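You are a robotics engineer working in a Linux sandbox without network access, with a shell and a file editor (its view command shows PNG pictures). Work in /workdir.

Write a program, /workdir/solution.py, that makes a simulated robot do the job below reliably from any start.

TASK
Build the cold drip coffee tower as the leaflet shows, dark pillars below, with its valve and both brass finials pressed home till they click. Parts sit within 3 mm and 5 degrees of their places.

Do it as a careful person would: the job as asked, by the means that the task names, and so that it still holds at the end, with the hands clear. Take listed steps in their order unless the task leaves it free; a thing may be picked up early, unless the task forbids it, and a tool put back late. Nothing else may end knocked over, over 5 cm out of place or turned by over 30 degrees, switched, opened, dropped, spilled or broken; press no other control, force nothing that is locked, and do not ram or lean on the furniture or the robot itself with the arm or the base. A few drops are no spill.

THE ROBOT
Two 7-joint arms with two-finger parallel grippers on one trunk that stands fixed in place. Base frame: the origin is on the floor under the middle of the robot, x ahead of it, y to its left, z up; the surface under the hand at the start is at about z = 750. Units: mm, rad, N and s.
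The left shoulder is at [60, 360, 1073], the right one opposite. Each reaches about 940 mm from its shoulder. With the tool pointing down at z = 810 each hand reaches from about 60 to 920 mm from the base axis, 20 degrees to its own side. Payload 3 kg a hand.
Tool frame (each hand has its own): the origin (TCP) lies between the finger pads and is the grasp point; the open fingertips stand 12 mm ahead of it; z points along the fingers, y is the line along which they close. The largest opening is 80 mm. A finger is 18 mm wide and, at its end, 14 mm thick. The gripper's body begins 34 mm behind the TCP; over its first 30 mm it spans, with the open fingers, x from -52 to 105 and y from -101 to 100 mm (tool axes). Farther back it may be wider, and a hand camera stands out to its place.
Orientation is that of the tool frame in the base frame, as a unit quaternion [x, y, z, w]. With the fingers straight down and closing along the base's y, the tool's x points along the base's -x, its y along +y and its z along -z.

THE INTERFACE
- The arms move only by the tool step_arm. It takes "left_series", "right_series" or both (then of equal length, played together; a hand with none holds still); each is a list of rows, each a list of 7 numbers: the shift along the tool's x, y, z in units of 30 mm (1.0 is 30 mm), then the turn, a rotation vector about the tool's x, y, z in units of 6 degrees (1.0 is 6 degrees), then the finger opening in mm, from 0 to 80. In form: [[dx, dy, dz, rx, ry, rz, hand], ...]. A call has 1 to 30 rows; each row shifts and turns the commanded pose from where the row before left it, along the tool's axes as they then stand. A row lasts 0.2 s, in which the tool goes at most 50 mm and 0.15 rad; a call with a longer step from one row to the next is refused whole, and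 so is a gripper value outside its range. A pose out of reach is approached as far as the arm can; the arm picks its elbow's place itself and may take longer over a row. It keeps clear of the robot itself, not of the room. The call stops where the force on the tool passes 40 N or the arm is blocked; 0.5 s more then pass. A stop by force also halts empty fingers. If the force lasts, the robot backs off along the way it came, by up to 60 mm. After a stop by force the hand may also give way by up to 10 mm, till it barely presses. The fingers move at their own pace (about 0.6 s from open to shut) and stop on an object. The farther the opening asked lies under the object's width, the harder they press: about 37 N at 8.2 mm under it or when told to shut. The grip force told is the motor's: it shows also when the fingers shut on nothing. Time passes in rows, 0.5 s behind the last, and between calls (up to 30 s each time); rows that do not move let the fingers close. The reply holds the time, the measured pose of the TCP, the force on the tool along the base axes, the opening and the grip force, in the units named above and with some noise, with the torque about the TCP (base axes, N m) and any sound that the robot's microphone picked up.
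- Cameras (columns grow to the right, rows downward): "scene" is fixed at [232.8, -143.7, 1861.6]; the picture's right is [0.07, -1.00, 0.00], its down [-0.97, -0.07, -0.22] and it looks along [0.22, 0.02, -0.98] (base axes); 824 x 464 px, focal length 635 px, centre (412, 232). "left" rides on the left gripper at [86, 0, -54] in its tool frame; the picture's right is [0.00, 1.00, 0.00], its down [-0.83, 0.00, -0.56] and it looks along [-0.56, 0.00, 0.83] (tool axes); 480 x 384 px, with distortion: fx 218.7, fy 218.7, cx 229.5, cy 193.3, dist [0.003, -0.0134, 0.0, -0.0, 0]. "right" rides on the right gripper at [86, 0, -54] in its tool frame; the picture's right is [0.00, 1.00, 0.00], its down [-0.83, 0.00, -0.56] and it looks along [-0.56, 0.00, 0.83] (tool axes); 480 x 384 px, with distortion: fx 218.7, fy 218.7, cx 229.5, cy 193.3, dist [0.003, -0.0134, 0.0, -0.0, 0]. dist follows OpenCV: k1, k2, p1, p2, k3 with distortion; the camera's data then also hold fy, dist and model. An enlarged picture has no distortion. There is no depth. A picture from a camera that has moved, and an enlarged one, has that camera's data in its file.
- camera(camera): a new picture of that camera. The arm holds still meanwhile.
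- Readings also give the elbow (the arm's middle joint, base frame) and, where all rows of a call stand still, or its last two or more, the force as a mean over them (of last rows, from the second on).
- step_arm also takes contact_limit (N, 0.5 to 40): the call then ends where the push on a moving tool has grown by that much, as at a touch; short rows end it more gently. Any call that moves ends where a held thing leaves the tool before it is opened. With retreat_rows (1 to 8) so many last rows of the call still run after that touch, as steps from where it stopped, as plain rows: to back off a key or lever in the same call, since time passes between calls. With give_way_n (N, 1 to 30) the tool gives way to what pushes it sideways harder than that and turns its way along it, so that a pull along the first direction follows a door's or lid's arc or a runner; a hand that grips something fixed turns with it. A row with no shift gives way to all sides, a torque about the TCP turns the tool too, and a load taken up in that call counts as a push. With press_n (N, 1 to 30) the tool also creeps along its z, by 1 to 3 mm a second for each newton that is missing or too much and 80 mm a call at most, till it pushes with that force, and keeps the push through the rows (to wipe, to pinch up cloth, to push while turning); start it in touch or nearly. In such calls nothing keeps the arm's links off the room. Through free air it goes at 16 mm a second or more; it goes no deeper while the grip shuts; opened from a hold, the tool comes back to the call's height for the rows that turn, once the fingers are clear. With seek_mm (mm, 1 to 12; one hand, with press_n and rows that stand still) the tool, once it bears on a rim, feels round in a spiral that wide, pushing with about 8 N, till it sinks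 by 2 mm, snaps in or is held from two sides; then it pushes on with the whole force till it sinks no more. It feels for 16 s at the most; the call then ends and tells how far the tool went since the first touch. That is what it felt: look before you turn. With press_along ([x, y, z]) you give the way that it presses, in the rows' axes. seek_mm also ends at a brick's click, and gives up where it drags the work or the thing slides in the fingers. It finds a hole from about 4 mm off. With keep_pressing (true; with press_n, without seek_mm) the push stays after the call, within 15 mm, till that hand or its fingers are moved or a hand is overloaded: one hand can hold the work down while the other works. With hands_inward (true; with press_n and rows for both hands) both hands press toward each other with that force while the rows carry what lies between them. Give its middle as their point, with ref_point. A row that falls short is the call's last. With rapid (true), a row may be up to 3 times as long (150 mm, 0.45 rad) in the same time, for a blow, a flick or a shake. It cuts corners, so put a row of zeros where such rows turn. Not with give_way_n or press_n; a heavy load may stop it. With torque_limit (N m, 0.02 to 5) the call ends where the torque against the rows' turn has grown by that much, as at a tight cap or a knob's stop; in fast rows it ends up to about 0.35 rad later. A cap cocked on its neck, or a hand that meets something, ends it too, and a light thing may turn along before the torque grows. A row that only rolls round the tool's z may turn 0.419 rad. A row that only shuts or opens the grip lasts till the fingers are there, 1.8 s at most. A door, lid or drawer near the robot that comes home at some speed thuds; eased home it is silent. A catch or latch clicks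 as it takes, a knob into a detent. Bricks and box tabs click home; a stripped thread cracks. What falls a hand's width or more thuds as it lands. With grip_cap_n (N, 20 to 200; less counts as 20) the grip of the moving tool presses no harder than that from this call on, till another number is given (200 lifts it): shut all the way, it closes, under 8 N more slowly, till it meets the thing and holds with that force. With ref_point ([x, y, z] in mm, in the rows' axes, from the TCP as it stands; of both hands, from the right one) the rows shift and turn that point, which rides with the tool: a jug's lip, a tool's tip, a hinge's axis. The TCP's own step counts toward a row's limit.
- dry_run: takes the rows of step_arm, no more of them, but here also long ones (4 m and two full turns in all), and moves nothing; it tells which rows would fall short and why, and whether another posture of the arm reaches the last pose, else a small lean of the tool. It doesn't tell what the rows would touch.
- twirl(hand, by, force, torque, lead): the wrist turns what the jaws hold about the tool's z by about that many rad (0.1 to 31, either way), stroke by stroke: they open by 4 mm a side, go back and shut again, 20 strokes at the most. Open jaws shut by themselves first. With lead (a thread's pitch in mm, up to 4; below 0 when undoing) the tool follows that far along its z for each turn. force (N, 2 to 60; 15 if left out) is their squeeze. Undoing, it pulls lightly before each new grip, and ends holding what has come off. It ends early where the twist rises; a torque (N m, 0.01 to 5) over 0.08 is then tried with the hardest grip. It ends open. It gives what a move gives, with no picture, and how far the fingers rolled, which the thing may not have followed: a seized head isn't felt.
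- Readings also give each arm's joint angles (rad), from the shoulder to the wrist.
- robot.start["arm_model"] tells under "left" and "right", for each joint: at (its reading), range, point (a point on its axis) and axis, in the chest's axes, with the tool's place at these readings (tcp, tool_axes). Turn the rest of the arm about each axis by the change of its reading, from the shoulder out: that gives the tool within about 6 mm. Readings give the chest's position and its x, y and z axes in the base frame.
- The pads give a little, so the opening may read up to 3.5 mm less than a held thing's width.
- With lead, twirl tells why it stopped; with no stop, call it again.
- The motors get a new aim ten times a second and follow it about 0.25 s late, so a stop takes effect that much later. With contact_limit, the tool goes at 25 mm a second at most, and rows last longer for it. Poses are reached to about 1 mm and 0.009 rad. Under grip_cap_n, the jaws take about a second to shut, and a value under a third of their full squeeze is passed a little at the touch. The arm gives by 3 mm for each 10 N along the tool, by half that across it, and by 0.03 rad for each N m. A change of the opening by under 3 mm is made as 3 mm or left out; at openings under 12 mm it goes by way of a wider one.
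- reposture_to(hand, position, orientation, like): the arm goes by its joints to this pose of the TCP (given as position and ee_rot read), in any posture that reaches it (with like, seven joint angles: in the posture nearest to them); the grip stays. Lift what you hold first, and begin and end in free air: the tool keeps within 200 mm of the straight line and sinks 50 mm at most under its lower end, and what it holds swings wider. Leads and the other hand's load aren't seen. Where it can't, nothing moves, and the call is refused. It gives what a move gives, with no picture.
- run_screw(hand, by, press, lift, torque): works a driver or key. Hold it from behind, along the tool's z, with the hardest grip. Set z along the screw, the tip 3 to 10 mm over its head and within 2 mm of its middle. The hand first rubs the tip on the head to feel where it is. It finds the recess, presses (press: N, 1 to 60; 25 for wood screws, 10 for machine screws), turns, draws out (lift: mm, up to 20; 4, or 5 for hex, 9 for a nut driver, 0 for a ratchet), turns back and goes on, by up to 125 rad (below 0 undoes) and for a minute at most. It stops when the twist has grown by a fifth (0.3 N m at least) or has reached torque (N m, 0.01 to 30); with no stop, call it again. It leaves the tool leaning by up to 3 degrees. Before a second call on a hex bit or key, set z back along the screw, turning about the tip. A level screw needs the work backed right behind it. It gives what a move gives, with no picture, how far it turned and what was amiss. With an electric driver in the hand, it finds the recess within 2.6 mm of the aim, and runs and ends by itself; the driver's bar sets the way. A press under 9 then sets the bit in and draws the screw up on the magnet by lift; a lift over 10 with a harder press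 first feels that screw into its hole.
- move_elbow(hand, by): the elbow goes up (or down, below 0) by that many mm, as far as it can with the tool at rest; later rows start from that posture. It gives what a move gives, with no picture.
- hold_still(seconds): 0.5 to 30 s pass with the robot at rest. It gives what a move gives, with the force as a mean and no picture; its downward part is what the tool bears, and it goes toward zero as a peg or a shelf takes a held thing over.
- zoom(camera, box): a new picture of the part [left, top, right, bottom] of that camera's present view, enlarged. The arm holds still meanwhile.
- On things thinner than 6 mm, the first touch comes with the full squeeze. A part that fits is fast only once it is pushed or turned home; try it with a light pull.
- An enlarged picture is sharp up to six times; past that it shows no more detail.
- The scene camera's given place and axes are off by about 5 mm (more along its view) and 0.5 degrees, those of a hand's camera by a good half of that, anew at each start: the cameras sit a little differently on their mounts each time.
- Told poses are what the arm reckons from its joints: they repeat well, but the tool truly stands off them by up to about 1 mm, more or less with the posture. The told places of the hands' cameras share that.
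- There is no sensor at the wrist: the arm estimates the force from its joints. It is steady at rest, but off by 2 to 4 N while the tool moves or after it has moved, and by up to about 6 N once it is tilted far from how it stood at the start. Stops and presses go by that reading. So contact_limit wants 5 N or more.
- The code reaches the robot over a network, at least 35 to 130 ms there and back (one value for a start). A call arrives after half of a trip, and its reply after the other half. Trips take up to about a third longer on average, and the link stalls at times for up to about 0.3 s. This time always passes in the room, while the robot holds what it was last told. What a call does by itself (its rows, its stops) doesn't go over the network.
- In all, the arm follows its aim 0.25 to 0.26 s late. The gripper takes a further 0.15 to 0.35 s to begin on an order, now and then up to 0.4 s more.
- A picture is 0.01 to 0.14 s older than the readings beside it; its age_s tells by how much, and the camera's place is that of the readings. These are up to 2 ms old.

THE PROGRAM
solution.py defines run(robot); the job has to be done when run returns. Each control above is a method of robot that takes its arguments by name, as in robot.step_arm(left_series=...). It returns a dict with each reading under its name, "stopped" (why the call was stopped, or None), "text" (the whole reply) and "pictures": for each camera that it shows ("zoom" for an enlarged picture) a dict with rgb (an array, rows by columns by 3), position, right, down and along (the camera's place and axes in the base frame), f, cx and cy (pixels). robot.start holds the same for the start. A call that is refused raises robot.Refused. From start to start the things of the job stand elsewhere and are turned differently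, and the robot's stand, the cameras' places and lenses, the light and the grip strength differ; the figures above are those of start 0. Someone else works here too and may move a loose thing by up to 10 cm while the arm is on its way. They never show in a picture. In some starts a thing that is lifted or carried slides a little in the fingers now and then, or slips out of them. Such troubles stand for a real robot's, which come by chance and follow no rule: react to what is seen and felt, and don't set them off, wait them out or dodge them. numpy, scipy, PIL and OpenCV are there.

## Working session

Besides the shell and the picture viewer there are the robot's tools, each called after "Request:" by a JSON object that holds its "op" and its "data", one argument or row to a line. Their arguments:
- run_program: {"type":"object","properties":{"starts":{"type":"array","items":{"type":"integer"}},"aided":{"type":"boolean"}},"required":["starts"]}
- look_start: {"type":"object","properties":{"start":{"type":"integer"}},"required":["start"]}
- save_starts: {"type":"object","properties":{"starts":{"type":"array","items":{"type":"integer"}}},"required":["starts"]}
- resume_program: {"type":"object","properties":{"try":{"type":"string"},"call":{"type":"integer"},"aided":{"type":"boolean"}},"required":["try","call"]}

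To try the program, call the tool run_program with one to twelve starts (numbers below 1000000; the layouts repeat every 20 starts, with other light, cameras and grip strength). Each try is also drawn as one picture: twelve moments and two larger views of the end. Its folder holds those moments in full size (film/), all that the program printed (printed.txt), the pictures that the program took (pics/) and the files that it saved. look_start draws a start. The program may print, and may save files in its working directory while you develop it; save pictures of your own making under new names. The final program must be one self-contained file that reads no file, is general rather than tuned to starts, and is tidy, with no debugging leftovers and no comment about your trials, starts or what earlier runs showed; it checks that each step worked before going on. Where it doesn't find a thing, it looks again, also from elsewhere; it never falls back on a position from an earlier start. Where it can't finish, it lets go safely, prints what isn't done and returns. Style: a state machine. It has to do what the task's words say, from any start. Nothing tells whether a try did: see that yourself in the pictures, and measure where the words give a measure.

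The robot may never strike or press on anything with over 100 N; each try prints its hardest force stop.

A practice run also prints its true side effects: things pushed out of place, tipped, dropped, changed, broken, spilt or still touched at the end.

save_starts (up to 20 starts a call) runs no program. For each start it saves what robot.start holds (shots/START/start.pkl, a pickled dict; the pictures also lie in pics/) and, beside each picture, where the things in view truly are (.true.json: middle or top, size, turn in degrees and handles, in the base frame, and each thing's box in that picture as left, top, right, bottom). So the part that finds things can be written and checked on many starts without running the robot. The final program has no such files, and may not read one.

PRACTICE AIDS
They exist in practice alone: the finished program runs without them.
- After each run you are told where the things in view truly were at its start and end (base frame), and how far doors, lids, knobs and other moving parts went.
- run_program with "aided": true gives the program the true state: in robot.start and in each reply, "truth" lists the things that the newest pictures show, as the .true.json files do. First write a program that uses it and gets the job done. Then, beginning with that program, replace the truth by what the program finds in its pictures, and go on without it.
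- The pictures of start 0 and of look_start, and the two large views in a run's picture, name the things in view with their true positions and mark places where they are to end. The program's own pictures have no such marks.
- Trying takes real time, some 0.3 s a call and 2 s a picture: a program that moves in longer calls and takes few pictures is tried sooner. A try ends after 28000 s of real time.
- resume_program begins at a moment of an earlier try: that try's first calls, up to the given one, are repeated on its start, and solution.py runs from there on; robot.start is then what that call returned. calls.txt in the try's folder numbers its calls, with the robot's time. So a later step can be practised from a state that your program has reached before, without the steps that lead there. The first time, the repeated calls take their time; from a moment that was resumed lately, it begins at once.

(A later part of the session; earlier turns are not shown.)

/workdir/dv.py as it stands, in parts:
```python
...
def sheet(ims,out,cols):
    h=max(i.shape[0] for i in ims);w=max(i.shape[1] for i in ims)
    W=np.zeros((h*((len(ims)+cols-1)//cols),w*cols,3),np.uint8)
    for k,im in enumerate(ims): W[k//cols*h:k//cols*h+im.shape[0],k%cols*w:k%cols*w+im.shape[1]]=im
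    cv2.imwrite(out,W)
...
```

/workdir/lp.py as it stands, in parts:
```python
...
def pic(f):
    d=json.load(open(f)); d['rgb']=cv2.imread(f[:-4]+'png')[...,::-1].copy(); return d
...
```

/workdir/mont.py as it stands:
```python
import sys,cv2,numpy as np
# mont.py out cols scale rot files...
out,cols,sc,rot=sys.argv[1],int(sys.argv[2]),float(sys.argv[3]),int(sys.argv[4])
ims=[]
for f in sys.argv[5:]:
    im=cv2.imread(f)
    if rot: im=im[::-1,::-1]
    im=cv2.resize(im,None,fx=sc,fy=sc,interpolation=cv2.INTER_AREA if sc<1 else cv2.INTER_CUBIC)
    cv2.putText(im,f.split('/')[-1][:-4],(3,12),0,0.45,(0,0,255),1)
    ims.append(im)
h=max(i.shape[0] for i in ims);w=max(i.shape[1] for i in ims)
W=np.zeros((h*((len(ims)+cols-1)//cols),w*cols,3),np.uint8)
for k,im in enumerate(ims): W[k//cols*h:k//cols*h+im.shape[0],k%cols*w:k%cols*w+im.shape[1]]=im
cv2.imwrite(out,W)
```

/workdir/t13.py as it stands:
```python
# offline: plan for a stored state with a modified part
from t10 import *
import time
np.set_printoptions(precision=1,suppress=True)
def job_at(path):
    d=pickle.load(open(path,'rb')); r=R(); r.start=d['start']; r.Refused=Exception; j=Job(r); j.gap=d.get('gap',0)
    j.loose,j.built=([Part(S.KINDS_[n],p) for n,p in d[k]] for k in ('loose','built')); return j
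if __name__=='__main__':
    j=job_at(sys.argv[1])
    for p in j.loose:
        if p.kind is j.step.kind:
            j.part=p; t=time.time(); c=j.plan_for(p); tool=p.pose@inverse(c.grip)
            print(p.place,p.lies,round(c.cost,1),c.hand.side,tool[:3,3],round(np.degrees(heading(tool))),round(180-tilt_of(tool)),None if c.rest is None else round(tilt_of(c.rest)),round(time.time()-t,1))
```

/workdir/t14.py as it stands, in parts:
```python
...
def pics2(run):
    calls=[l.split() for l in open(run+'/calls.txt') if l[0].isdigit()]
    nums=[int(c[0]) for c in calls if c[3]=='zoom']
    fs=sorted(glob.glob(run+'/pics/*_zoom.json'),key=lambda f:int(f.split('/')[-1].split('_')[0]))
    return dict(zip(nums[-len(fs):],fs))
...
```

Request:
{"op": "run_program", "data": {
  "starts": [210,211,212,213,214,215,216,217,218,219]
}}

```text
start 210: the program ran to its end; ended at 821 s after 507 calls; force stops 0; side effects: none; picture: runs/048_start210/film.png
truly, at the start (base frame, mm): drip tower foot middle [658.0, -1.0, 766.0], turned -95.0 degrees; tower deck middle [606.0, 368.0, 766.0], turned -91.0 degrees; tower deck middle [522.0, 369.0, 766.0], turned -91.0 degrees; long dark pillar middle [608.0, 252.0, 812.0], turned -91.0 degrees; long dark pillar middle [607.0, 188.0, 812.0], turned -91.0 degrees; short pale pillar middle [542.0, 253.0, 802.0], turned -91.0 degrees; short pale pillar middle [541.0, 189.0, 802.0], turned -91.0 degrees; white drip spreader middle [467.0, 194.0, 762.0], turned -91.0 degrees; glass carafe middle [575.0, -241.0, 786.0], turned -88.0 degrees; black drip catcher middle [471.0, -246.0, 762.0], turned -88.0 degrees; glass brew cylinder middle [579.0, -341.0, 782.0], turned -88.0 degrees; steel coffee filter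 middle [475.0, -346.0, 778.0], turned -88.0 degrees; glass water tank middle [583.0, -445.0, 785.0], turned -88.0 degrees; wooden tank cover middle [479.0, -450.0, 765.0], turned -88.0 degrees; brass finial middle [456.0, 420.0, 767.0], turned -91.0 degrees; brass finial middle [455.0, 358.0, 767.0], turned -91.0 degrees
truly, at the end (base frame, mm): drip tower foot middle [658.0, -1.0, 766.0], turned -95.0 degrees; tower deck middle [658.0, -2.0, 863.0], turned -95.0 degrees; tower deck middle [658.0, -2.0, 945.0], turned -95.0 degrees; long dark pillar middle [652.0, -63.0, 824.0], turned -93.0 degrees; long dark pillar middle [664.0, 60.0, 824.0], turned -120.0 degrees; short pale pillar middle [652.0, -63.0, 916.0], turned -88.0 degrees; short pale pillar middle [664.0, 60.0, 916.0], turned -121.0 degrees; white drip spreader middle [659.0, -1.0, 920.0], turned -133.0 degrees; glass carafe middle [658.0, -2.0, 798.0], turned -91.0 degrees; black drip catcher middle [659.0, -2.0, 831.0], turned -58.0 degrees; glass brew cylinder middle [658.0, -1.0, 882.0], turned -86.0 degrees; steel coffee filter middle [658.0, -1.0, 894.0], turned -86.0 degrees; glass water tank middle [659.0, -2.0, 967.0], turned -88.0 degrees; wooden tank cover middle [659.0, -2.0, 1002.0], turned -84.0 degrees; brass finial middle [652.0, -63.0, 963.0], turned -88.0 degrees; brass finial middle [664.0, 60.0, 963.0], turned -59.0 degrees
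Step 7: the brew cylinder is not where it was.
The tower is built.

start 211: the program ran to its end; ended at 1550 s after 775 calls; force stops 0; side effects: none; picture: runs/048_start211/film.png
truly, at the start (base frame, mm): drip tower foot middle [506.0, 96.0, 766.0], turned -89.0 degrees; tower deck middle [463.0, 478.0, 766.0], turned -90.0 degrees; tower deck middle [379.0, 478.0, 766.0], turned -90.0 degrees; long dark pillar middle [467.0, 362.0, 812.0], turned -90.0 degrees; long dark pillar middle [467.0, 298.0, 812.0], turned -90.0 degrees; short pale pillar middle [401.0, 362.0, 802.0], turned -90.0 degrees; short pale pillar middle [401.0, 298.0, 802.0], turned -90.0 degrees; white drip spreader middle [327.0, 302.0, 762.0], turned -90.0 degrees; glass carafe middle [436.0, -85.0, 786.0], turned -90.0 degrees; black drip catcher middle [332.0, -86.0, 762.0], turned -90.0 degrees; glass brew cylinder middle [437.0, -185.0, 782.0], turned -90.0 degrees; steel coffee filter middle [333.0, -186.0, 778.0], turned -90.0 degrees; glass water tank middle [437.0, -289.0, 785.0], turned -90.0 degrees; wooden tank cover middle [333.0, -290.0, 765.0], turned -90.0 degrees; brass finial middle [313.0, 528.0, 767.0], turned -90.0 degrees; brass finial middle [313.0, 466.0, 767.0], turned -90.0 degrees
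truly, at the end (base frame, mm): drip tower foot middle [506.0, 96.0, 766.0], turned -89.0 degrees; tower deck middle [507.0, 95.0, 863.0], turned -89.0 degrees; tower deck middle [506.0, 96.0, 945.0], turned -89.0 degrees; long dark pillar middle [507.0, 33.0, 824.0], turned -87.0 degrees; long dark pillar middle [506.0, 157.0, 824.0], turned -123.0 degrees; short pale pillar middle [507.0, 34.0, 916.0], turned -90.0 degrees; short pale pillar middle [506.0, 158.0, 916.0], turned -54.0 degrees; white drip spreader middle [507.0, 95.0, 920.0], turned -130.0 degrees; glass carafe middle [507.0, 96.0, 798.0], turned -92.0 degrees; black drip catcher middle [507.0, 96.0, 831.0], turned -136.0 degrees; glass brew cylinder middle [507.0, 95.0, 882.0], turned 136.0 degrees; steel coffee filter middle [507.0, 95.0, 894.0], turned -85.0 degrees; glass water tank middle [505.0, 95.0, 967.0], turned -92.0 degrees; wooden tank cover middle [505.0, 95.0, 1002.0], turned -93.0 degrees; brass finial middle [507.0, 34.0, 963.0], turned -87.0 degrees; brass finial middle [506.0, 158.0, 963.0], turned -114.0 degrees
Step 2: a move was stopped (stopped in row 4 (right hand): the held thing left the tool; the commanded pose is now the measured one).
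Step 2: the carafe slipped out of the fingers.
Step 7: a move was stopped (stopped in row 8 (right hand): the held thing left the tool; the commanded pose is now the measured one).
Step 7: the brew cylinder slipped out of the fingers.
Step 7: the brew cylinder is not where it was.
Step 9: a move was stopped (stopped in row 13 (right hand): the held thing left the tool; the commanded pose is now the measured one).
Step 9: the drip spreader slipped out of the fingers.
Step 9: the drip spreader does not rest as it seemed to.
The tower is built.

start 212: the program ran to its end; ended at 720 s after 483 calls; force stops 0; side effects: none; picture: runs/048_start212/film.png
truly, at the start (base frame, mm): drip tower foot middle [711.0, -49.0, 766.0], turned -104.0 degrees; tower deck middle [644.0, 325.0, 766.0], turned -87.0 degrees; tower deck middle [560.0, 320.0, 766.0], turned -87.0 degrees; long dark pillar middle [654.0, 209.0, 812.0], turned -87.0 degrees; long dark pillar middle [658.0, 145.0, 812.0], turned -87.0 degrees; short pale pillar middle [588.0, 206.0, 802.0], turned -87.0 degrees; short pale pillar middle [592.0, 142.0, 802.0], turned -87.0 degrees; white drip spreader middle [518.0, 141.0, 762.0], turned -87.0 degrees; glass carafe middle [635.0, -235.0, 786.0], turned -91.0 degrees; black drip catcher middle [531.0, -233.0, 762.0], turned -91.0 degrees; glass brew cylinder middle [634.0, -335.0, 782.0], turned -91.0 degrees; steel coffee filter middle [530.0, -333.0, 778.0], turned -91.0 degrees; glass water tank middle [632.0, -439.0, 785.0], turned -91.0 degrees; wooden tank cover middle [528.0, -437.0, 765.0], turned -91.0 degrees; brass finial middle [491.0, 366.0, 767.0], turned -87.0 degrees; brass finial middle [495.0, 304.0, 767.0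], turned -87.0 degrees
truly, at the end (base frame, mm): drip tower foot middle [711.0, -49.0, 766.0], turned -104.0 degrees; tower deck middle [712.0, -49.0, 863.0], turned -104.0 degrees; tower deck middle [712.0, -49.0, 945.0], turned -104.0 degrees; long dark pillar middle [697.0, -109.0, 824.0], turned -87.0 degrees; long dark pillar middle [726.0, 11.0, 824.0], turned -54.0 degrees; short pale pillar middle [697.0, -109.0, 916.0], turned -90.0 degrees; short pale pillar middle [726.0, 11.0, 916.0], turned -56.0 degrees; white drip spreader middle [712.0, -49.0, 920.0], turned -129.0 degrees; glass carafe middle [712.0, -49.0, 798.0], turned -94.0 degrees; black drip catcher middle [711.0, -49.0, 831.0], turned -124.0 degrees; glass brew cylinder middle [712.0, -48.0, 882.0], turned -90.0 degrees; steel coffee filter middle [711.0, -49.0, 894.0], turned -94.0 degrees; glass water tank middle [712.0, -50.0, 967.0], turned -94.0 degrees; wooden tank cover middle [711.0, -50.0, 1002.0], turned -94.0 degrees; brass finial middle [697.0, -109.0, 963.0], turned -87.0 degrees; brass finial middle [726.0, 11.0, 963.0], turned -71.0 degrees
The tower is built.

start 213: the program ran to its end; ended at 738 s after 489 calls; force stops 0; side effects: none; picture: runs/048_start213/film.png
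truly, at the start (base frame, mm): drip tower foot middle [550.0, 5.0, 766.0], turned -90.0 degrees; tower deck middle [506.0, 341.0, 766.0], turned -94.0 degrees; tower deck middle [422.0, 346.0, 766.0], turned -94.0 degrees; long dark pillar middle [503.0, 225.0, 812.0], turned -94.0 degrees; long dark pillar middle [499.0, 161.0, 812.0], turned -94.0 degrees; short pale pillar middle [437.0, 229.0, 802.0], turned -94.0 degrees; short pale pillar middle [433.0, 165.0, 802.0], turned -94.0 degrees; white drip spreader middle [359.0, 174.0, 762.0], turned -94.0 degrees; glass carafe middle [497.0, -200.0, 786.0], turned -90.0 degrees; black drip catcher middle [393.0, -200.0, 762.0], turned -90.0 degrees; glass brew cylinder middle [497.0, -300.0, 782.0], turned -90.0 degrees; steel coffee filter middle [393.0, -300.0, 778.0], turned -90.0 degrees; glass water tank middle [497.0, -404.0, 785.0], turned -90.0 degrees; wooden tank cover middle [393.0, -404.0, 765.0], turned -90.0 degrees; brass finial middle [359.0, 400.0, 767.0], turned -94.0 degrees; brass finial middle [355.0, 338.0, 767.0], turned -94.0 degrees
truly, at the end (base frame, mm): drip tower foot middle [550.0, 5.0, 766.0], turned -90.0 degrees; tower deck middle [550.0, 4.0, 863.0], turned -90.0 degrees; tower deck middle [550.0, 5.0, 945.0], turned -90.0 degrees; long dark pillar middle [550.0, -57.0, 824.0], turned -93.0 degrees; long dark pillar middle [550.0, 67.0, 824.0], turned -124.0 degrees; short pale pillar middle [550.0, -57.0, 916.0], turned -93.0 degrees; short pale pillar middle [550.0, 67.0, 916.0], turned -123.0 degrees; white drip spreader middle [551.0, 5.0, 920.0], turned -138.0 degrees; glass carafe middle [549.0, 5.0, 798.0], turned -87.0 degrees; black drip catcher middle [549.0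, 6.0, 831.0], turned -116.0 degrees; glass brew cylinder middle [550.0, 4.0, 882.0], turned -90.0 degrees; steel coffee filter middle [551.0, 5.0, 894.0], turned -85.0 degrees; glass water tank middle [549.0, 6.0, 967.0], turned -92.0 degrees; wooden tank cover middle [549.0, 6.0, 1002.0], turned -90.0 degrees; brass finial middle [550.0, -57.0, 963.0], turned -97.0 degrees; brass finial middle [550.0, 67.0, 963.0], turned -120.0 degrees
The tower is built.

start 214: the program ran to its end; ended at 766 s after 489 calls; force stops 0; side effects: none; picture: runs/048_start214/film.png
truly, at the start (base frame, mm): drip tower foot middle [645.0, 4.0, 766.0], turned -93.0 degrees; tower deck middle [596.0, 351.0, 766.0], turned -86.0 degrees; tower deck middle [513.0, 345.0, 766.0], turned -86.0 degrees; long dark pillar middle [608.0, 235.0, 812.0], turned -86.0 degrees; long dark pillar middle [612.0, 172.0, 812.0], turned -86.0 degrees; short pale pillar middle [542.0, 231.0, 802.0], turned -86.0 degrees; short pale pillar middle [546.0, 167.0, 802.0], turned -86.0 degrees; white drip spreader middle [472.0, 167.0, 762.0], turned -86.0 degrees; glass carafe middle [585.0, -200.0, 786.0], turned -91.0 degrees; black drip catcher middle [481.0, -197.0, 762.0], turned -91.0 degrees; glass brew cylinder middle [583.0, -300.0, 782.0], turned -91.0 degrees; steel coffee filter middle [479.0, -297.0, 778.0], turned -91.0 degrees; glass water tank middle [580.0, -404.0, 785.0], turned -91.0 degrees; wooden tank cover middle [476.0, -401.0, 765.0], turned -91.0 degrees; brass finial middle [443.0, 391.0, 767.0], turned -86.0 degrees; brass finial middle [447.0, 329.0, 767.0], turned -86.0 degrees
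truly, at the end (base frame, mm): drip tower foot middle [645.0, 4.0, 766.0], turned -93.0 degrees; tower deck middle [646.0, 3.0, 863.0], turned -93.0 degrees; tower deck middle [646.0, 3.0, 945.0], turned -93.0 degrees; long dark pillar middle [642.0, -58.0, 824.0], turned -87.0 degrees; long dark pillar middle [649.0, 65.0, 824.0], turned -50.0 degrees; short pale pillar middle [642.0, -59.0, 916.0], turned -84.0 degrees; short pale pillar middle [649.0, 65.0, 916.0], turned -56.0 degrees; white drip spreader middle [646.0, 2.0, 920.0], turned -132.0 degrees; glass carafe middle [646.0, 3.0, 798.0], turned -92.0 degrees; black drip catcher middle [646.0, 4.0, 831.0], turned -132.0 degrees; glass brew cylinder middle [646.0, 3.0, 882.0], turned -88.0 degrees; steel coffee filter middle [646.0, 3.0, 894.0], turned -89.0 degrees; glass water tank middle [646.0, 2.0, 967.0], turned -94.0 degrees; wooden tank cover middle [646.0, 2.0, 1002.0], turned -88.0 degrees; brass finial middle [642.0, -59.0, 963.0], turned -83.0 degrees; brass finial middle [649.0, 65.0, 963.0], turned -68.0 degrees
The tower is built.

start 215: the program ran to its end; ended at 779 s after 511 calls; force stops 0; side effects: none; picture: runs/048_start215/film.png
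truly, at the start (base frame, mm): drip tower foot middle [500.0, 55.0, 766.0], turned -90.0 degrees; tower deck middle [445.0, 440.0, 766.0], turned -88.0 degrees; tower deck middle [361.0, 437.0, 766.0], turned -88.0 degrees; long dark pillar middle [453.0, 324.0, 812.0], turned -88.0 degrees; long dark pillar middle [455.0, 260.0, 812.0], turned -88.0 degrees; short pale pillar middle [387.0, 322.0, 802.0], turned -88.0 degrees; short pale pillar middle [389.0, 258.0, 802.0], turned -88.0 degrees; white drip spreader middle [314.0, 259.0, 762.0], turned -88.0 degrees; glass carafe middle [435.0, -125.0, 786.0], turned -90.0 degrees; black drip catcher middle [331.0, -126.0, 762.0], turned -90.0 degrees; glass brew cylinder middle [436.0, -225.0, 782.0], turned -90.0 degrees; steel coffee filter middle [332.0, -226.0, 778.0], turned -90.0 degrees; glass water tank middle [436.0, -329.0, 785.0], turned -90.0 degrees; wooden tank cover middle [332.0, -330.0, 765.0], turned -90.0 degrees; brass finial middle [294.0, 485.0, 767.0], turned -88.0 degrees; brass finial middle [295.0, 423.0, 767.0], turned -88.0 degrees
truly, at the end (base frame, mm): drip tower foot middle [500.0, 55.0, 766.0], turned -90.0 degrees; tower deck middle [501.0, 55.0, 863.0], turned -90.0 degrees; tower deck middle [499.0, 55.0, 945.0], turned -90.0 degrees; long dark pillar middle [500.0, -7.0, 824.0], turned -88.0 degrees; long dark pillar middle [500.0, 117.0, 824.0], turned -59.0 degrees; short pale pillar middle [500.0, -7.0, 916.0], turned -89.0 degrees; short pale pillar middle [500.0, 117.0, 916.0], turned -58.0 degrees; white drip spreader middle [501.0, 56.0, 920.0], turned -133.0 degrees; glass carafe middle [501.0, 55.0, 798.0], turned -93.0 degrees; black drip catcher middle [500.0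, 56.0, 831.0], turned -135.0 degrees; glass brew cylinder middle [501.0, 55.0, 882.0], turned -93.0 degrees; steel coffee filter middle [501.0, 55.0, 894.0], turned -85.0 degrees; glass water tank middle [499.0, 56.0, 967.0], turned -92.0 degrees; wooden tank cover middle [499.0, 56.0, 1002.0], turned -93.0 degrees; brass finial middle [500.0, -7.0, 963.0], turned -108.0 degrees; brass finial middle [500.0, 117.0, 963.0], turned -133.0 degrees
Step 5: a move was stopped (stopped in row 4 (left hand): the held thing left the tool; the commanded pose is now the measured one).
Step 5: the dark pillar slipped out of the fingers.
The tower is built.

start 216: the program ran to its end; ended at 716 s after 488 calls; force stops 0; side effects: none; picture: runs/048_start216/film.png
truly, at the start (base frame, mm): drip tower foot middle [550.0, 5.0, 766.0], turned -90.0 degrees; tower deck middle [507.0, 413.0, 766.0], turned -92.0 degrees; tower deck middle [423.0, 416.0, 766.0], turned -92.0 degrees; long dark pillar middle [506.0, 297.0, 812.0], turned -92.0 degrees; long dark pillar middle [504.0, 233.0, 812.0], turned -92.0 degrees; short pale pillar middle [440.0, 299.0, 802.0], turned -92.0 degrees; short pale pillar middle [438.0, 235.0, 802.0], turned -92.0 degrees; white drip spreader middle [364.0, 242.0, 762.0], turned -92.0 degrees; glass carafe middle [489.0, -235.0, 786.0], turned -91.0 degrees; black drip catcher middle [385.0, -233.0, 762.0], turned -91.0 degrees; glass brew cylinder middle [487.0, -335.0, 782.0], turned -91.0 degrees; steel coffee filter middle [383.0, -333.0, 778.0], turned -91.0 degrees; glass water tank middle [485.0, -439.0, 785.0], turned -91.0 degrees; wooden tank cover middle [381.0, -437.0, 765.0], turned -91.0 degrees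; brass finial middle [359.0, 469.0, 767.0], turned -92.0 degrees; brass finial middle [356.0, 407.0, 767.0], turned -92.0 degrees
truly, at the end (base frame, mm): drip tower foot middle [550.0, 5.0, 766.0], turned -90.0 degrees; tower deck middle [551.0, 5.0, 863.0], turned -90.0 degrees; tower deck middle [550.0, 6.0, 945.0], turned -90.0 degrees; long dark pillar middle [550.0, -57.0, 824.0], turned -89.0 degrees; long dark pillar middle [550.0, 67.0, 824.0], turned -122.0 degrees; short pale pillar middle [550.0, -57.0, 916.0], turned -89.0 degrees; short pale pillar middle [550.0, 67.0, 916.0], turned -123.0 degrees; white drip spreader middle [551.0, 5.0, 920.0], turned -135.0 degrees; glass carafe middle [550.0, 5.0, 798.0], turned -91.0 degrees; black drip catcher middle [551.0, 5.0, 831.0], turned -124.0 degrees; glass brew cylinder middle [551.0, 4.0, 882.0], turned -88.0 degrees; steel coffee filter middle [551.0, 5.0, 894.0], turned -91.0 degrees; glass water tank middle [550.0, 6.0, 967.0], turned -88.0 degrees; wooden tank cover middle [550.0, 5.0, 1002.0], turned -94.0 degrees; brass finial middle [550.0, -57.0, 963.0], turned -95.0 degrees; brass finial middle [550.0, 67.0, 963.0], turned -66.0 degrees
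The tower is built.

start 217: the program ran to its end; ended at 825 s after 507 calls; force stops 0; side effects: none; picture: runs/048_start217/film.png
truly, at the start (base frame, mm): drip tower foot middle [508.0, 49.0, 766.0], turned -108.0 degrees; tower deck middle [463.0, 428.0, 766.0], turned -90.0 degrees; tower deck middle [379.0, 428.0, 766.0], turned -90.0 degrees; long dark pillar middle [467.0, 312.0, 812.0], turned -90.0 degrees; long dark pillar middle [467.0, 248.0, 812.0], turned -90.0 degrees; short pale pillar middle [401.0, 312.0, 802.0], turned -90.0 degrees; short pale pillar middle [401.0, 248.0, 802.0], turned -90.0 degrees; white drip spreader middle [327.0, 252.0, 762.0], turned -90.0 degrees; glass carafe middle [432.0, -142.0, 786.0], turned -91.0 degrees; black drip catcher middle [328.0, -139.0, 762.0], turned -91.0 degrees; glass brew cylinder middle [429.0, -242.0, 782.0], turned -91.0 degrees; steel coffee filter middle [325.0, -239.0, 778.0], turned -91.0 degrees; glass water tank middle [426.0, -346.0, 785.0], turned -91.0 degrees; wooden tank cover middle [322.0, -343.0, 765.0], turned -91.0 degrees; brass finial middle [313.0, 478.0, 767.0], turned -90.0 degrees; brass finial middle [313.0, 416.0, 767.0], turned -90.0 degrees
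truly, at the end (base frame, mm): drip tower foot middle [508.0, 49.0, 766.0], turned -108.0 degrees; tower deck middle [508.0, 49.0, 863.0], turned -108.0 degrees; tower deck middle [508.0, 49.0, 945.0], turned -108.0 degrees; long dark pillar middle [489.0, -10.0, 824.0], turned -87.0 degrees; long dark pillar middle [527.0, 108.0, 824.0], turned -124.0 degrees; short pale pillar middle [489.0, -10.0, 916.0], turned -87.0 degrees; short pale pillar middle [527.0, 108.0, 916.0], turned -124.0 degrees; white drip spreader middle [509.0, 48.0, 920.0], turned -137.0 degrees; glass carafe middle [508.0, 49.0, 798.0], turned -91.0 degrees; black drip catcher middle [508.0, 50.0, 831.0], turned -124.0 degrees; glass brew cylinder middle [509.0, 49.0, 882.0], turned -86.0 degrees; steel coffee filter middle [509.0, 49.0, 894.0], turned -89.0 degrees; glass water tank middle [508.0, 48.0, 967.0], turned -95.0 degrees; wooden tank cover middle [508.0, 49.0, 1002.0], turned -91.0 degrees; brass finial middle [489.0, -10.0, 963.0], turned -86.0 degrees; brass finial middle [527.0, 108.0, 963.0], turned -116.0 degrees
Step 7: the brew cylinder is not where it was.
The tower is built.

start 218: the program ran to its end; ended at 724 s after 491 calls; force stops 1, the hardest at 40 N; side effects: none; picture: runs/048_start218/film.png
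truly, at the start (base frame, mm): drip tower foot middle [601.0, 100.0, 766.0], turned -96.0 degrees; tower deck middle [550.0, 480.0, 766.0], turned -92.0 degrees; tower deck middle [466.0, 483.0, 766.0], turned -92.0 degrees; long dark pillar middle [550.0, 364.0, 812.0], turned -92.0 degrees; long dark pillar middle [548.0, 300.0, 812.0], turned -92.0 degrees; short pale pillar middle [484.0, 366.0, 802.0], turned -92.0 degrees; short pale pillar middle [482.0, 302.0, 802.0], turned -92.0 degrees; white drip spreader middle [408.0, 309.0, 762.0], turned -92.0 degrees; glass carafe middle [529.0, -81.0, 786.0], turned -90.0 degrees; black drip catcher middle [425.0, -80.0, 762.0], turned -90.0 degrees; glass brew cylinder middle [528.0, -181.0, 782.0], turned -90.0 degrees; steel coffee filter middle [424.0, -180.0, 778.0], turned -90.0 degrees; glass water tank middle [527.0, -285.0, 785.0], turned -90.0 degrees; wooden tank cover middle [423.0, -284.0, 765.0], turned -90.0 degrees; brass finial middle [402.0, 535.0, 767.0], turned -92.0 degrees; brass finial middle [400.0, 473.0, 767.0], turned -92.0 degrees
truly, at the end (base frame, mm): drip tower foot middle [601.0, 100.0, 766.0], turned -96.0 degrees; tower deck middle [600.0, 99.0, 863.0], turned -97.0 degrees; tower deck middle [601.0, 99.0, 945.0], turned -97.0 degrees; long dark pillar middle [594.0, 38.0, 824.0], turned -92.0 degrees; long dark pillar middle [607.0, 161.0, 824.0], turned -122.0 degrees; short pale pillar middle [593.0, 38.0, 916.0], turned -89.0 degrees; short pale pillar middle [608.0, 161.0, 916.0], turned -125.0 degrees; white drip spreader middle [601.0, 98.0, 920.0], turned -137.0 degrees; glass carafe middle [601.0, 100.0, 798.0], turned -90.0 degrees; black drip catcher middle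 [601.0, 100.0, 831.0], turned -48.0 degrees; glass brew cylinder middle [601.0, 99.0, 882.0], turned -91.0 degrees; steel coffee filter middle [601.0, 99.0, 894.0], turned -93.0 degrees; glass water tank middle [602.0, 99.0, 967.0], turned -87.0 degrees; wooden tank cover middle [601.0, 99.0, 1002.0], turned -87.0 degrees; brass finial middle [593.0, 38.0, 963.0], turned -91.0 degrees; brass finial middle [608.0, 161.0, 963.0], turned -115.0 degrees
The tower is built.

start 219: the program ran to its end; ended at 803 s after 513 calls; force stops 0; side effects: none; picture: runs/048_start219/film.png
truly, at the start (base frame, mm): drip tower foot middle [496.0, -99.0, 766.0], turned -86.0 degrees; tower deck middle [463.0, 278.0, 766.0], turned -90.0 degrees; tower deck middle [379.0, 278.0, 766.0], turned -90.0 degrees; long dark pillar middle [467.0, 162.0, 812.0], turned -90.0 degrees; long dark pillar middle [467.0, 98.0, 812.0], turned -90.0 degrees; short pale pillar middle [401.0, 162.0, 802.0], turned -90.0 degrees; short pale pillar middle [401.0, 98.0, 802.0], turned -90.0 degrees; white drip spreader middle [327.0, 102.0, 762.0], turned -90.0 degrees; glass carafe middle [444.0, -263.0, 786.0], turned -89.0 degrees; black drip catcher middle [340.0, -264.0, 762.0], turned -89.0 degrees; glass brew cylinder middle [445.0, -362.0, 782.0], turned -89.0 degrees; steel coffee filter middle [341.0, -364.0, 778.0], turned -89.0 degrees; glass water tank middle [446.0, -466.0, 785.0], turned -89.0 degrees; wooden tank cover middle [342.0, -468.0, 765.0], turned -89.0 degrees; brass finial middle [313.0, 328.0, 767.0], turned -90.0 degrees; brass finial middle [313.0, 266.0, 767.0], turned -90.0 degrees
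truly, at the end (base frame, mm): drip tower foot middle [496.0, -99.0, 766.0], turned -86.0 degrees; tower deck middle [496.0, -99.0, 863.0], turned -86.0 degrees; tower deck middle [496.0, -100.0, 945.0], turned -86.0 degrees; long dark pillar middle [501.0, -161.0, 824.0], turned -90.0 degrees; long dark pillar middle [491.0, -37.0, 824.0], turned -66.0 degrees; short pale pillar middle [501.0, -161.0, 916.0], turned -86.0 degrees; short pale pillar middle [491.0, -37.0, 916.0], turned -63.0 degrees; white drip spreader middle [497.0, -98.0, 920.0], turned -137.0 degrees; glass carafe middle [496.0, -99.0, 798.0], turned -90.0 degrees; black drip catcher middle [495.0, -99.0, 831.0], turned -109.0 degrees; glass brew cylinder middle [497.0, -99.0, 882.0], turned -89.0 degrees; steel coffee filter middle [497.0, -98.0, 894.0], turned -85.0 degrees; glass water tank middle [495.0, -100.0, 967.0], turned -105.0 degrees; wooden tank cover middle [494.0, -100.0, 1002.0], turned -83.0 degrees; brass finial middle [501.0, -161.0, 963.0], turned -88.0 degrees; brass finial middle [491.0, -37.0, 963.0], turned -69.0 degrees
The tower is built.
```

```bash
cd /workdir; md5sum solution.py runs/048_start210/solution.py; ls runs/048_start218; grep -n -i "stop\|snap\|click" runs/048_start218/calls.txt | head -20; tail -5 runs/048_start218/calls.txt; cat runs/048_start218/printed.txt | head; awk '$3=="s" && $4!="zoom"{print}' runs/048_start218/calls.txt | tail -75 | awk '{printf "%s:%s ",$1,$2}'
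```

```text
5efdea0a6a8f9f8fc7c3b42761a85101  solution.py
5efdea0a6a8f9f8fc7c3b42761a85101  runs/048_start210/solution.py
calls.txt
film
film.png
pics
printed.txt
solution.py
487 716.9 s step_arm
488 718.2 s step_arm
489 719.2 s step_arm
490 719.3 s zoom
491 723.7 s step_arm
The tower is built.
392:572.9 393:573.7 394:575.6 395:576.8 396:578.8 397:581.4 398:582.5 399:585.1 400:586.2 401:588.8 402:590.0 403:590.7 404:591.7 405:593.0 406:594.0 408:597.7 409:600.4 411:601.5 412:607.4 414:610.0 416:612.1 418:613.3 419:614.7 420:619.4 423:621.0 424:621.9 425:622.7 426:624.6 427:625.8 428:627.5 429:629.1 430:630.5 431:631.4 433:636.0 434:637.7 436:638.7 437:644.2 439:646.9 441:648.9 443:650.4 444:651.7 445:656.0 449:657.6 450:658.5 451:659.3 452:661.3 453:662.7 454:665.3 455:666.4 456:669.0 457:670.1 458:671.8 459:672.9 460:673.9 461:675.2 462:676.2 464:679.7 465:682.0 467:683.1 468:692.1 470:694.7 472:696.8 474:698.2 475:699.6 476:704.3 481:707.4 482:708.4 483:709.1 484:711.1 485:713.8 486:715.9 487:716.9 488:718.2 489:719.2 491:723.7 
```

View /workdir/runs/048_start218/film.png

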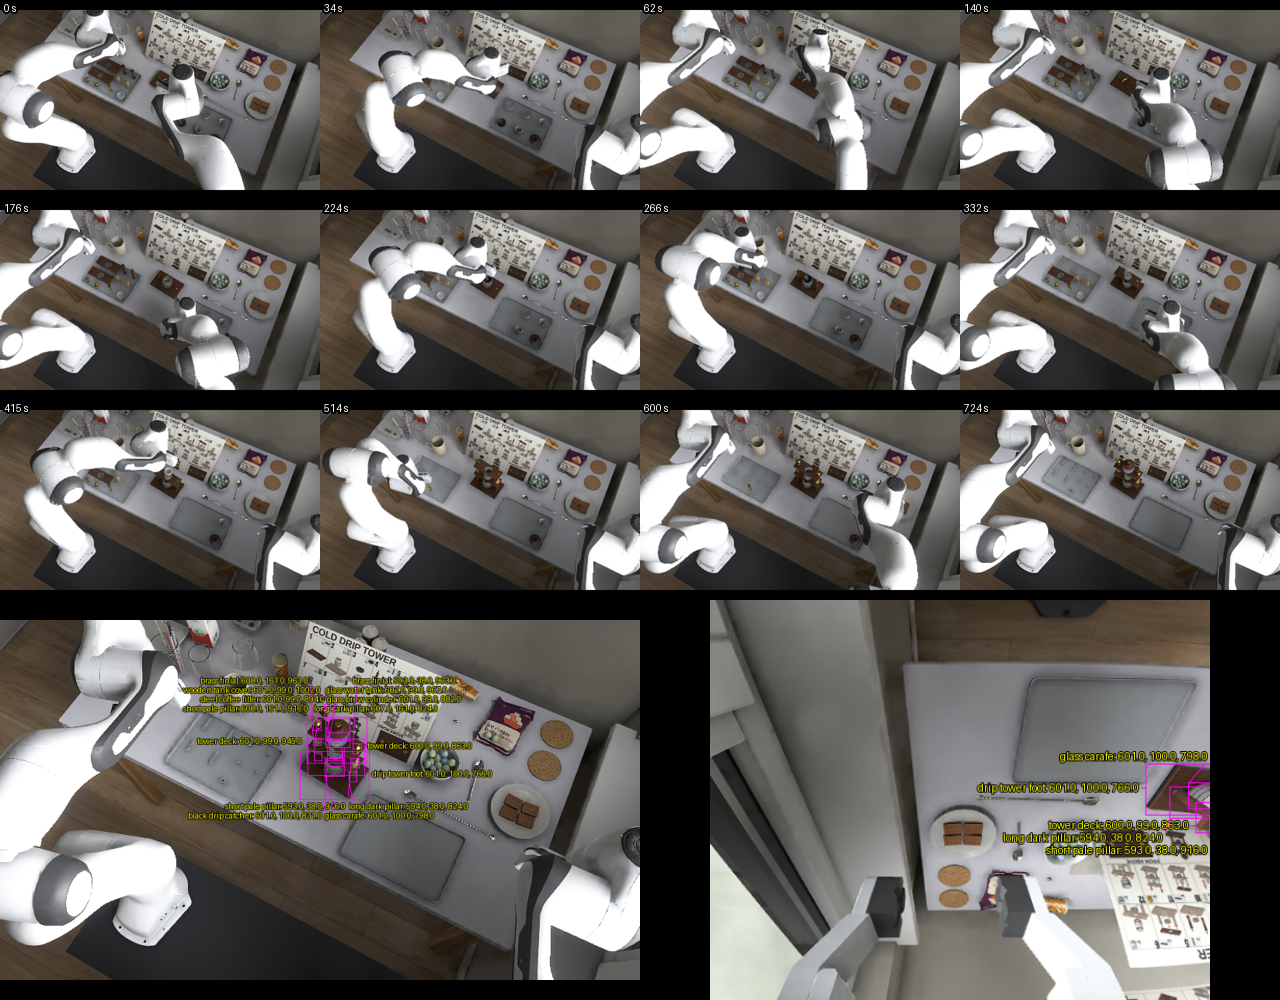

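```bash
cd /workdir && cat > t33.py <<'EOF'
from t14 import *
ims=[]
for run in sorted(glob.glob('runs/048_*')):
    P=pics2(run); n=max(P); im=pic(P[n])['rgb'][::-1,::-1,::-1].copy(); cv2.putText(im,run[-3:],(5,28),0,1,(0,0,255),2); ims.append(im)
sheet(ims,4,sc=.7)
EOF
python t33.py; python mont.py v/m.png 3 0.7 0 $(for s in 211 215 219 214 210 217; do ls runs/048_start$s/film/11_*; done)
```

```text
(no output)
```

View /workdir/v/a.png

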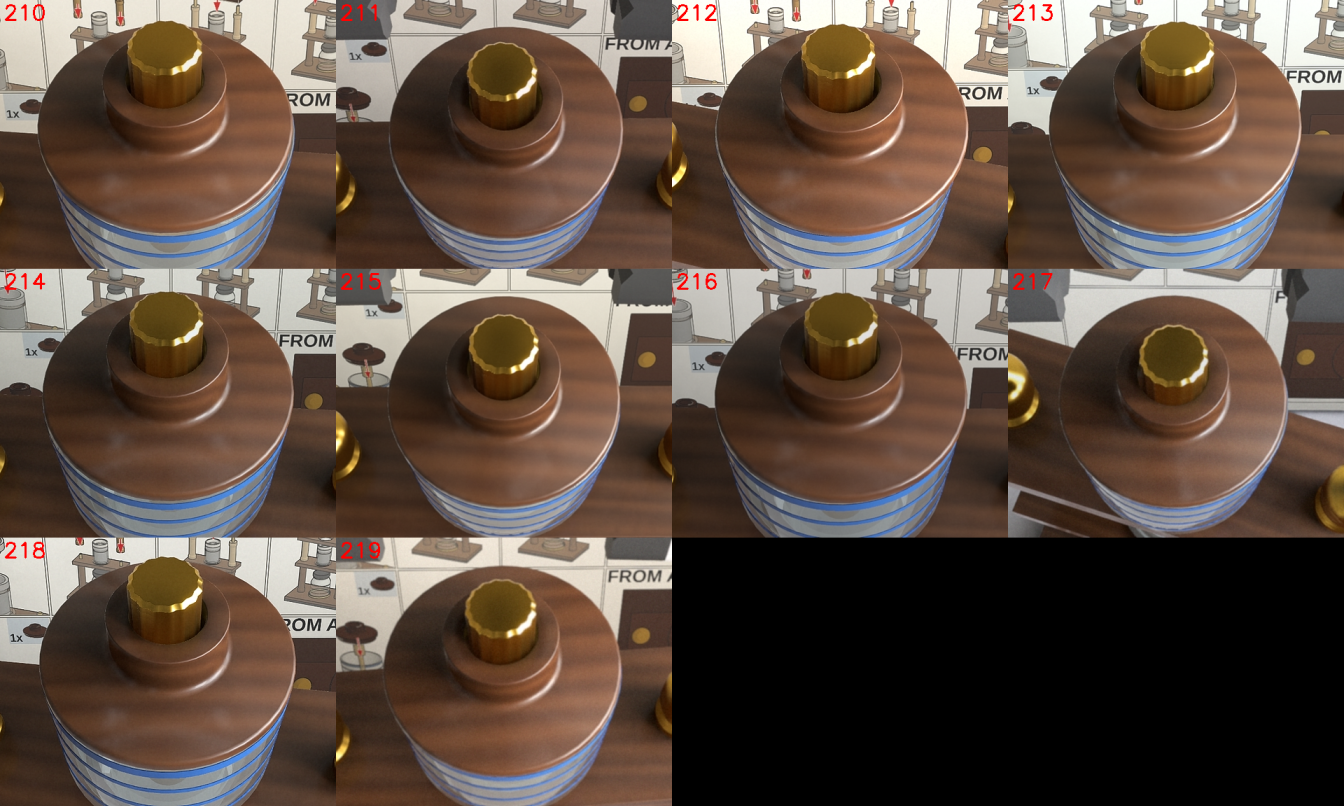

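View /workdir/runs/048_start211/film.png

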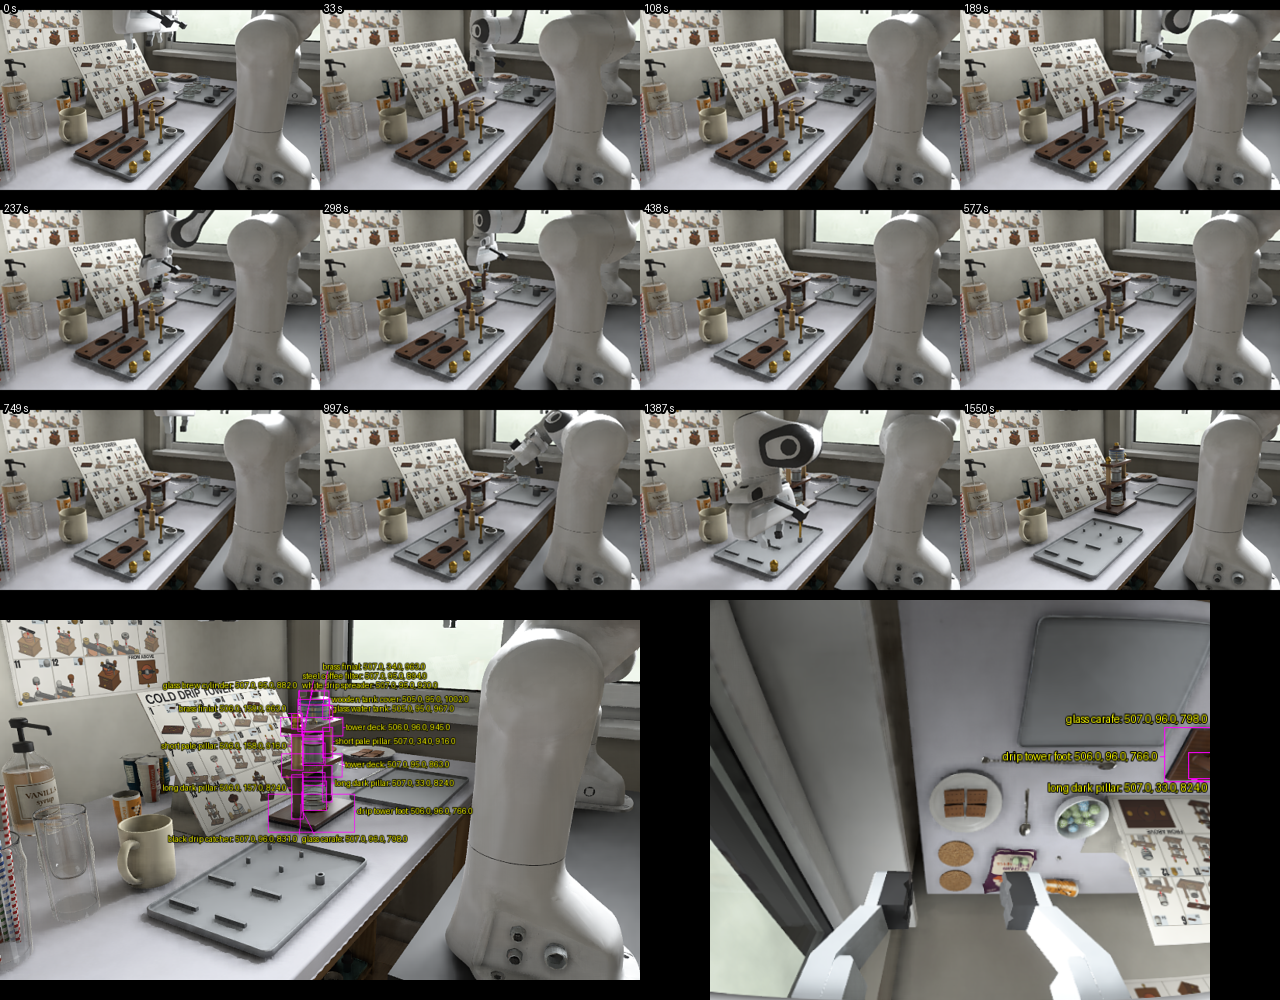

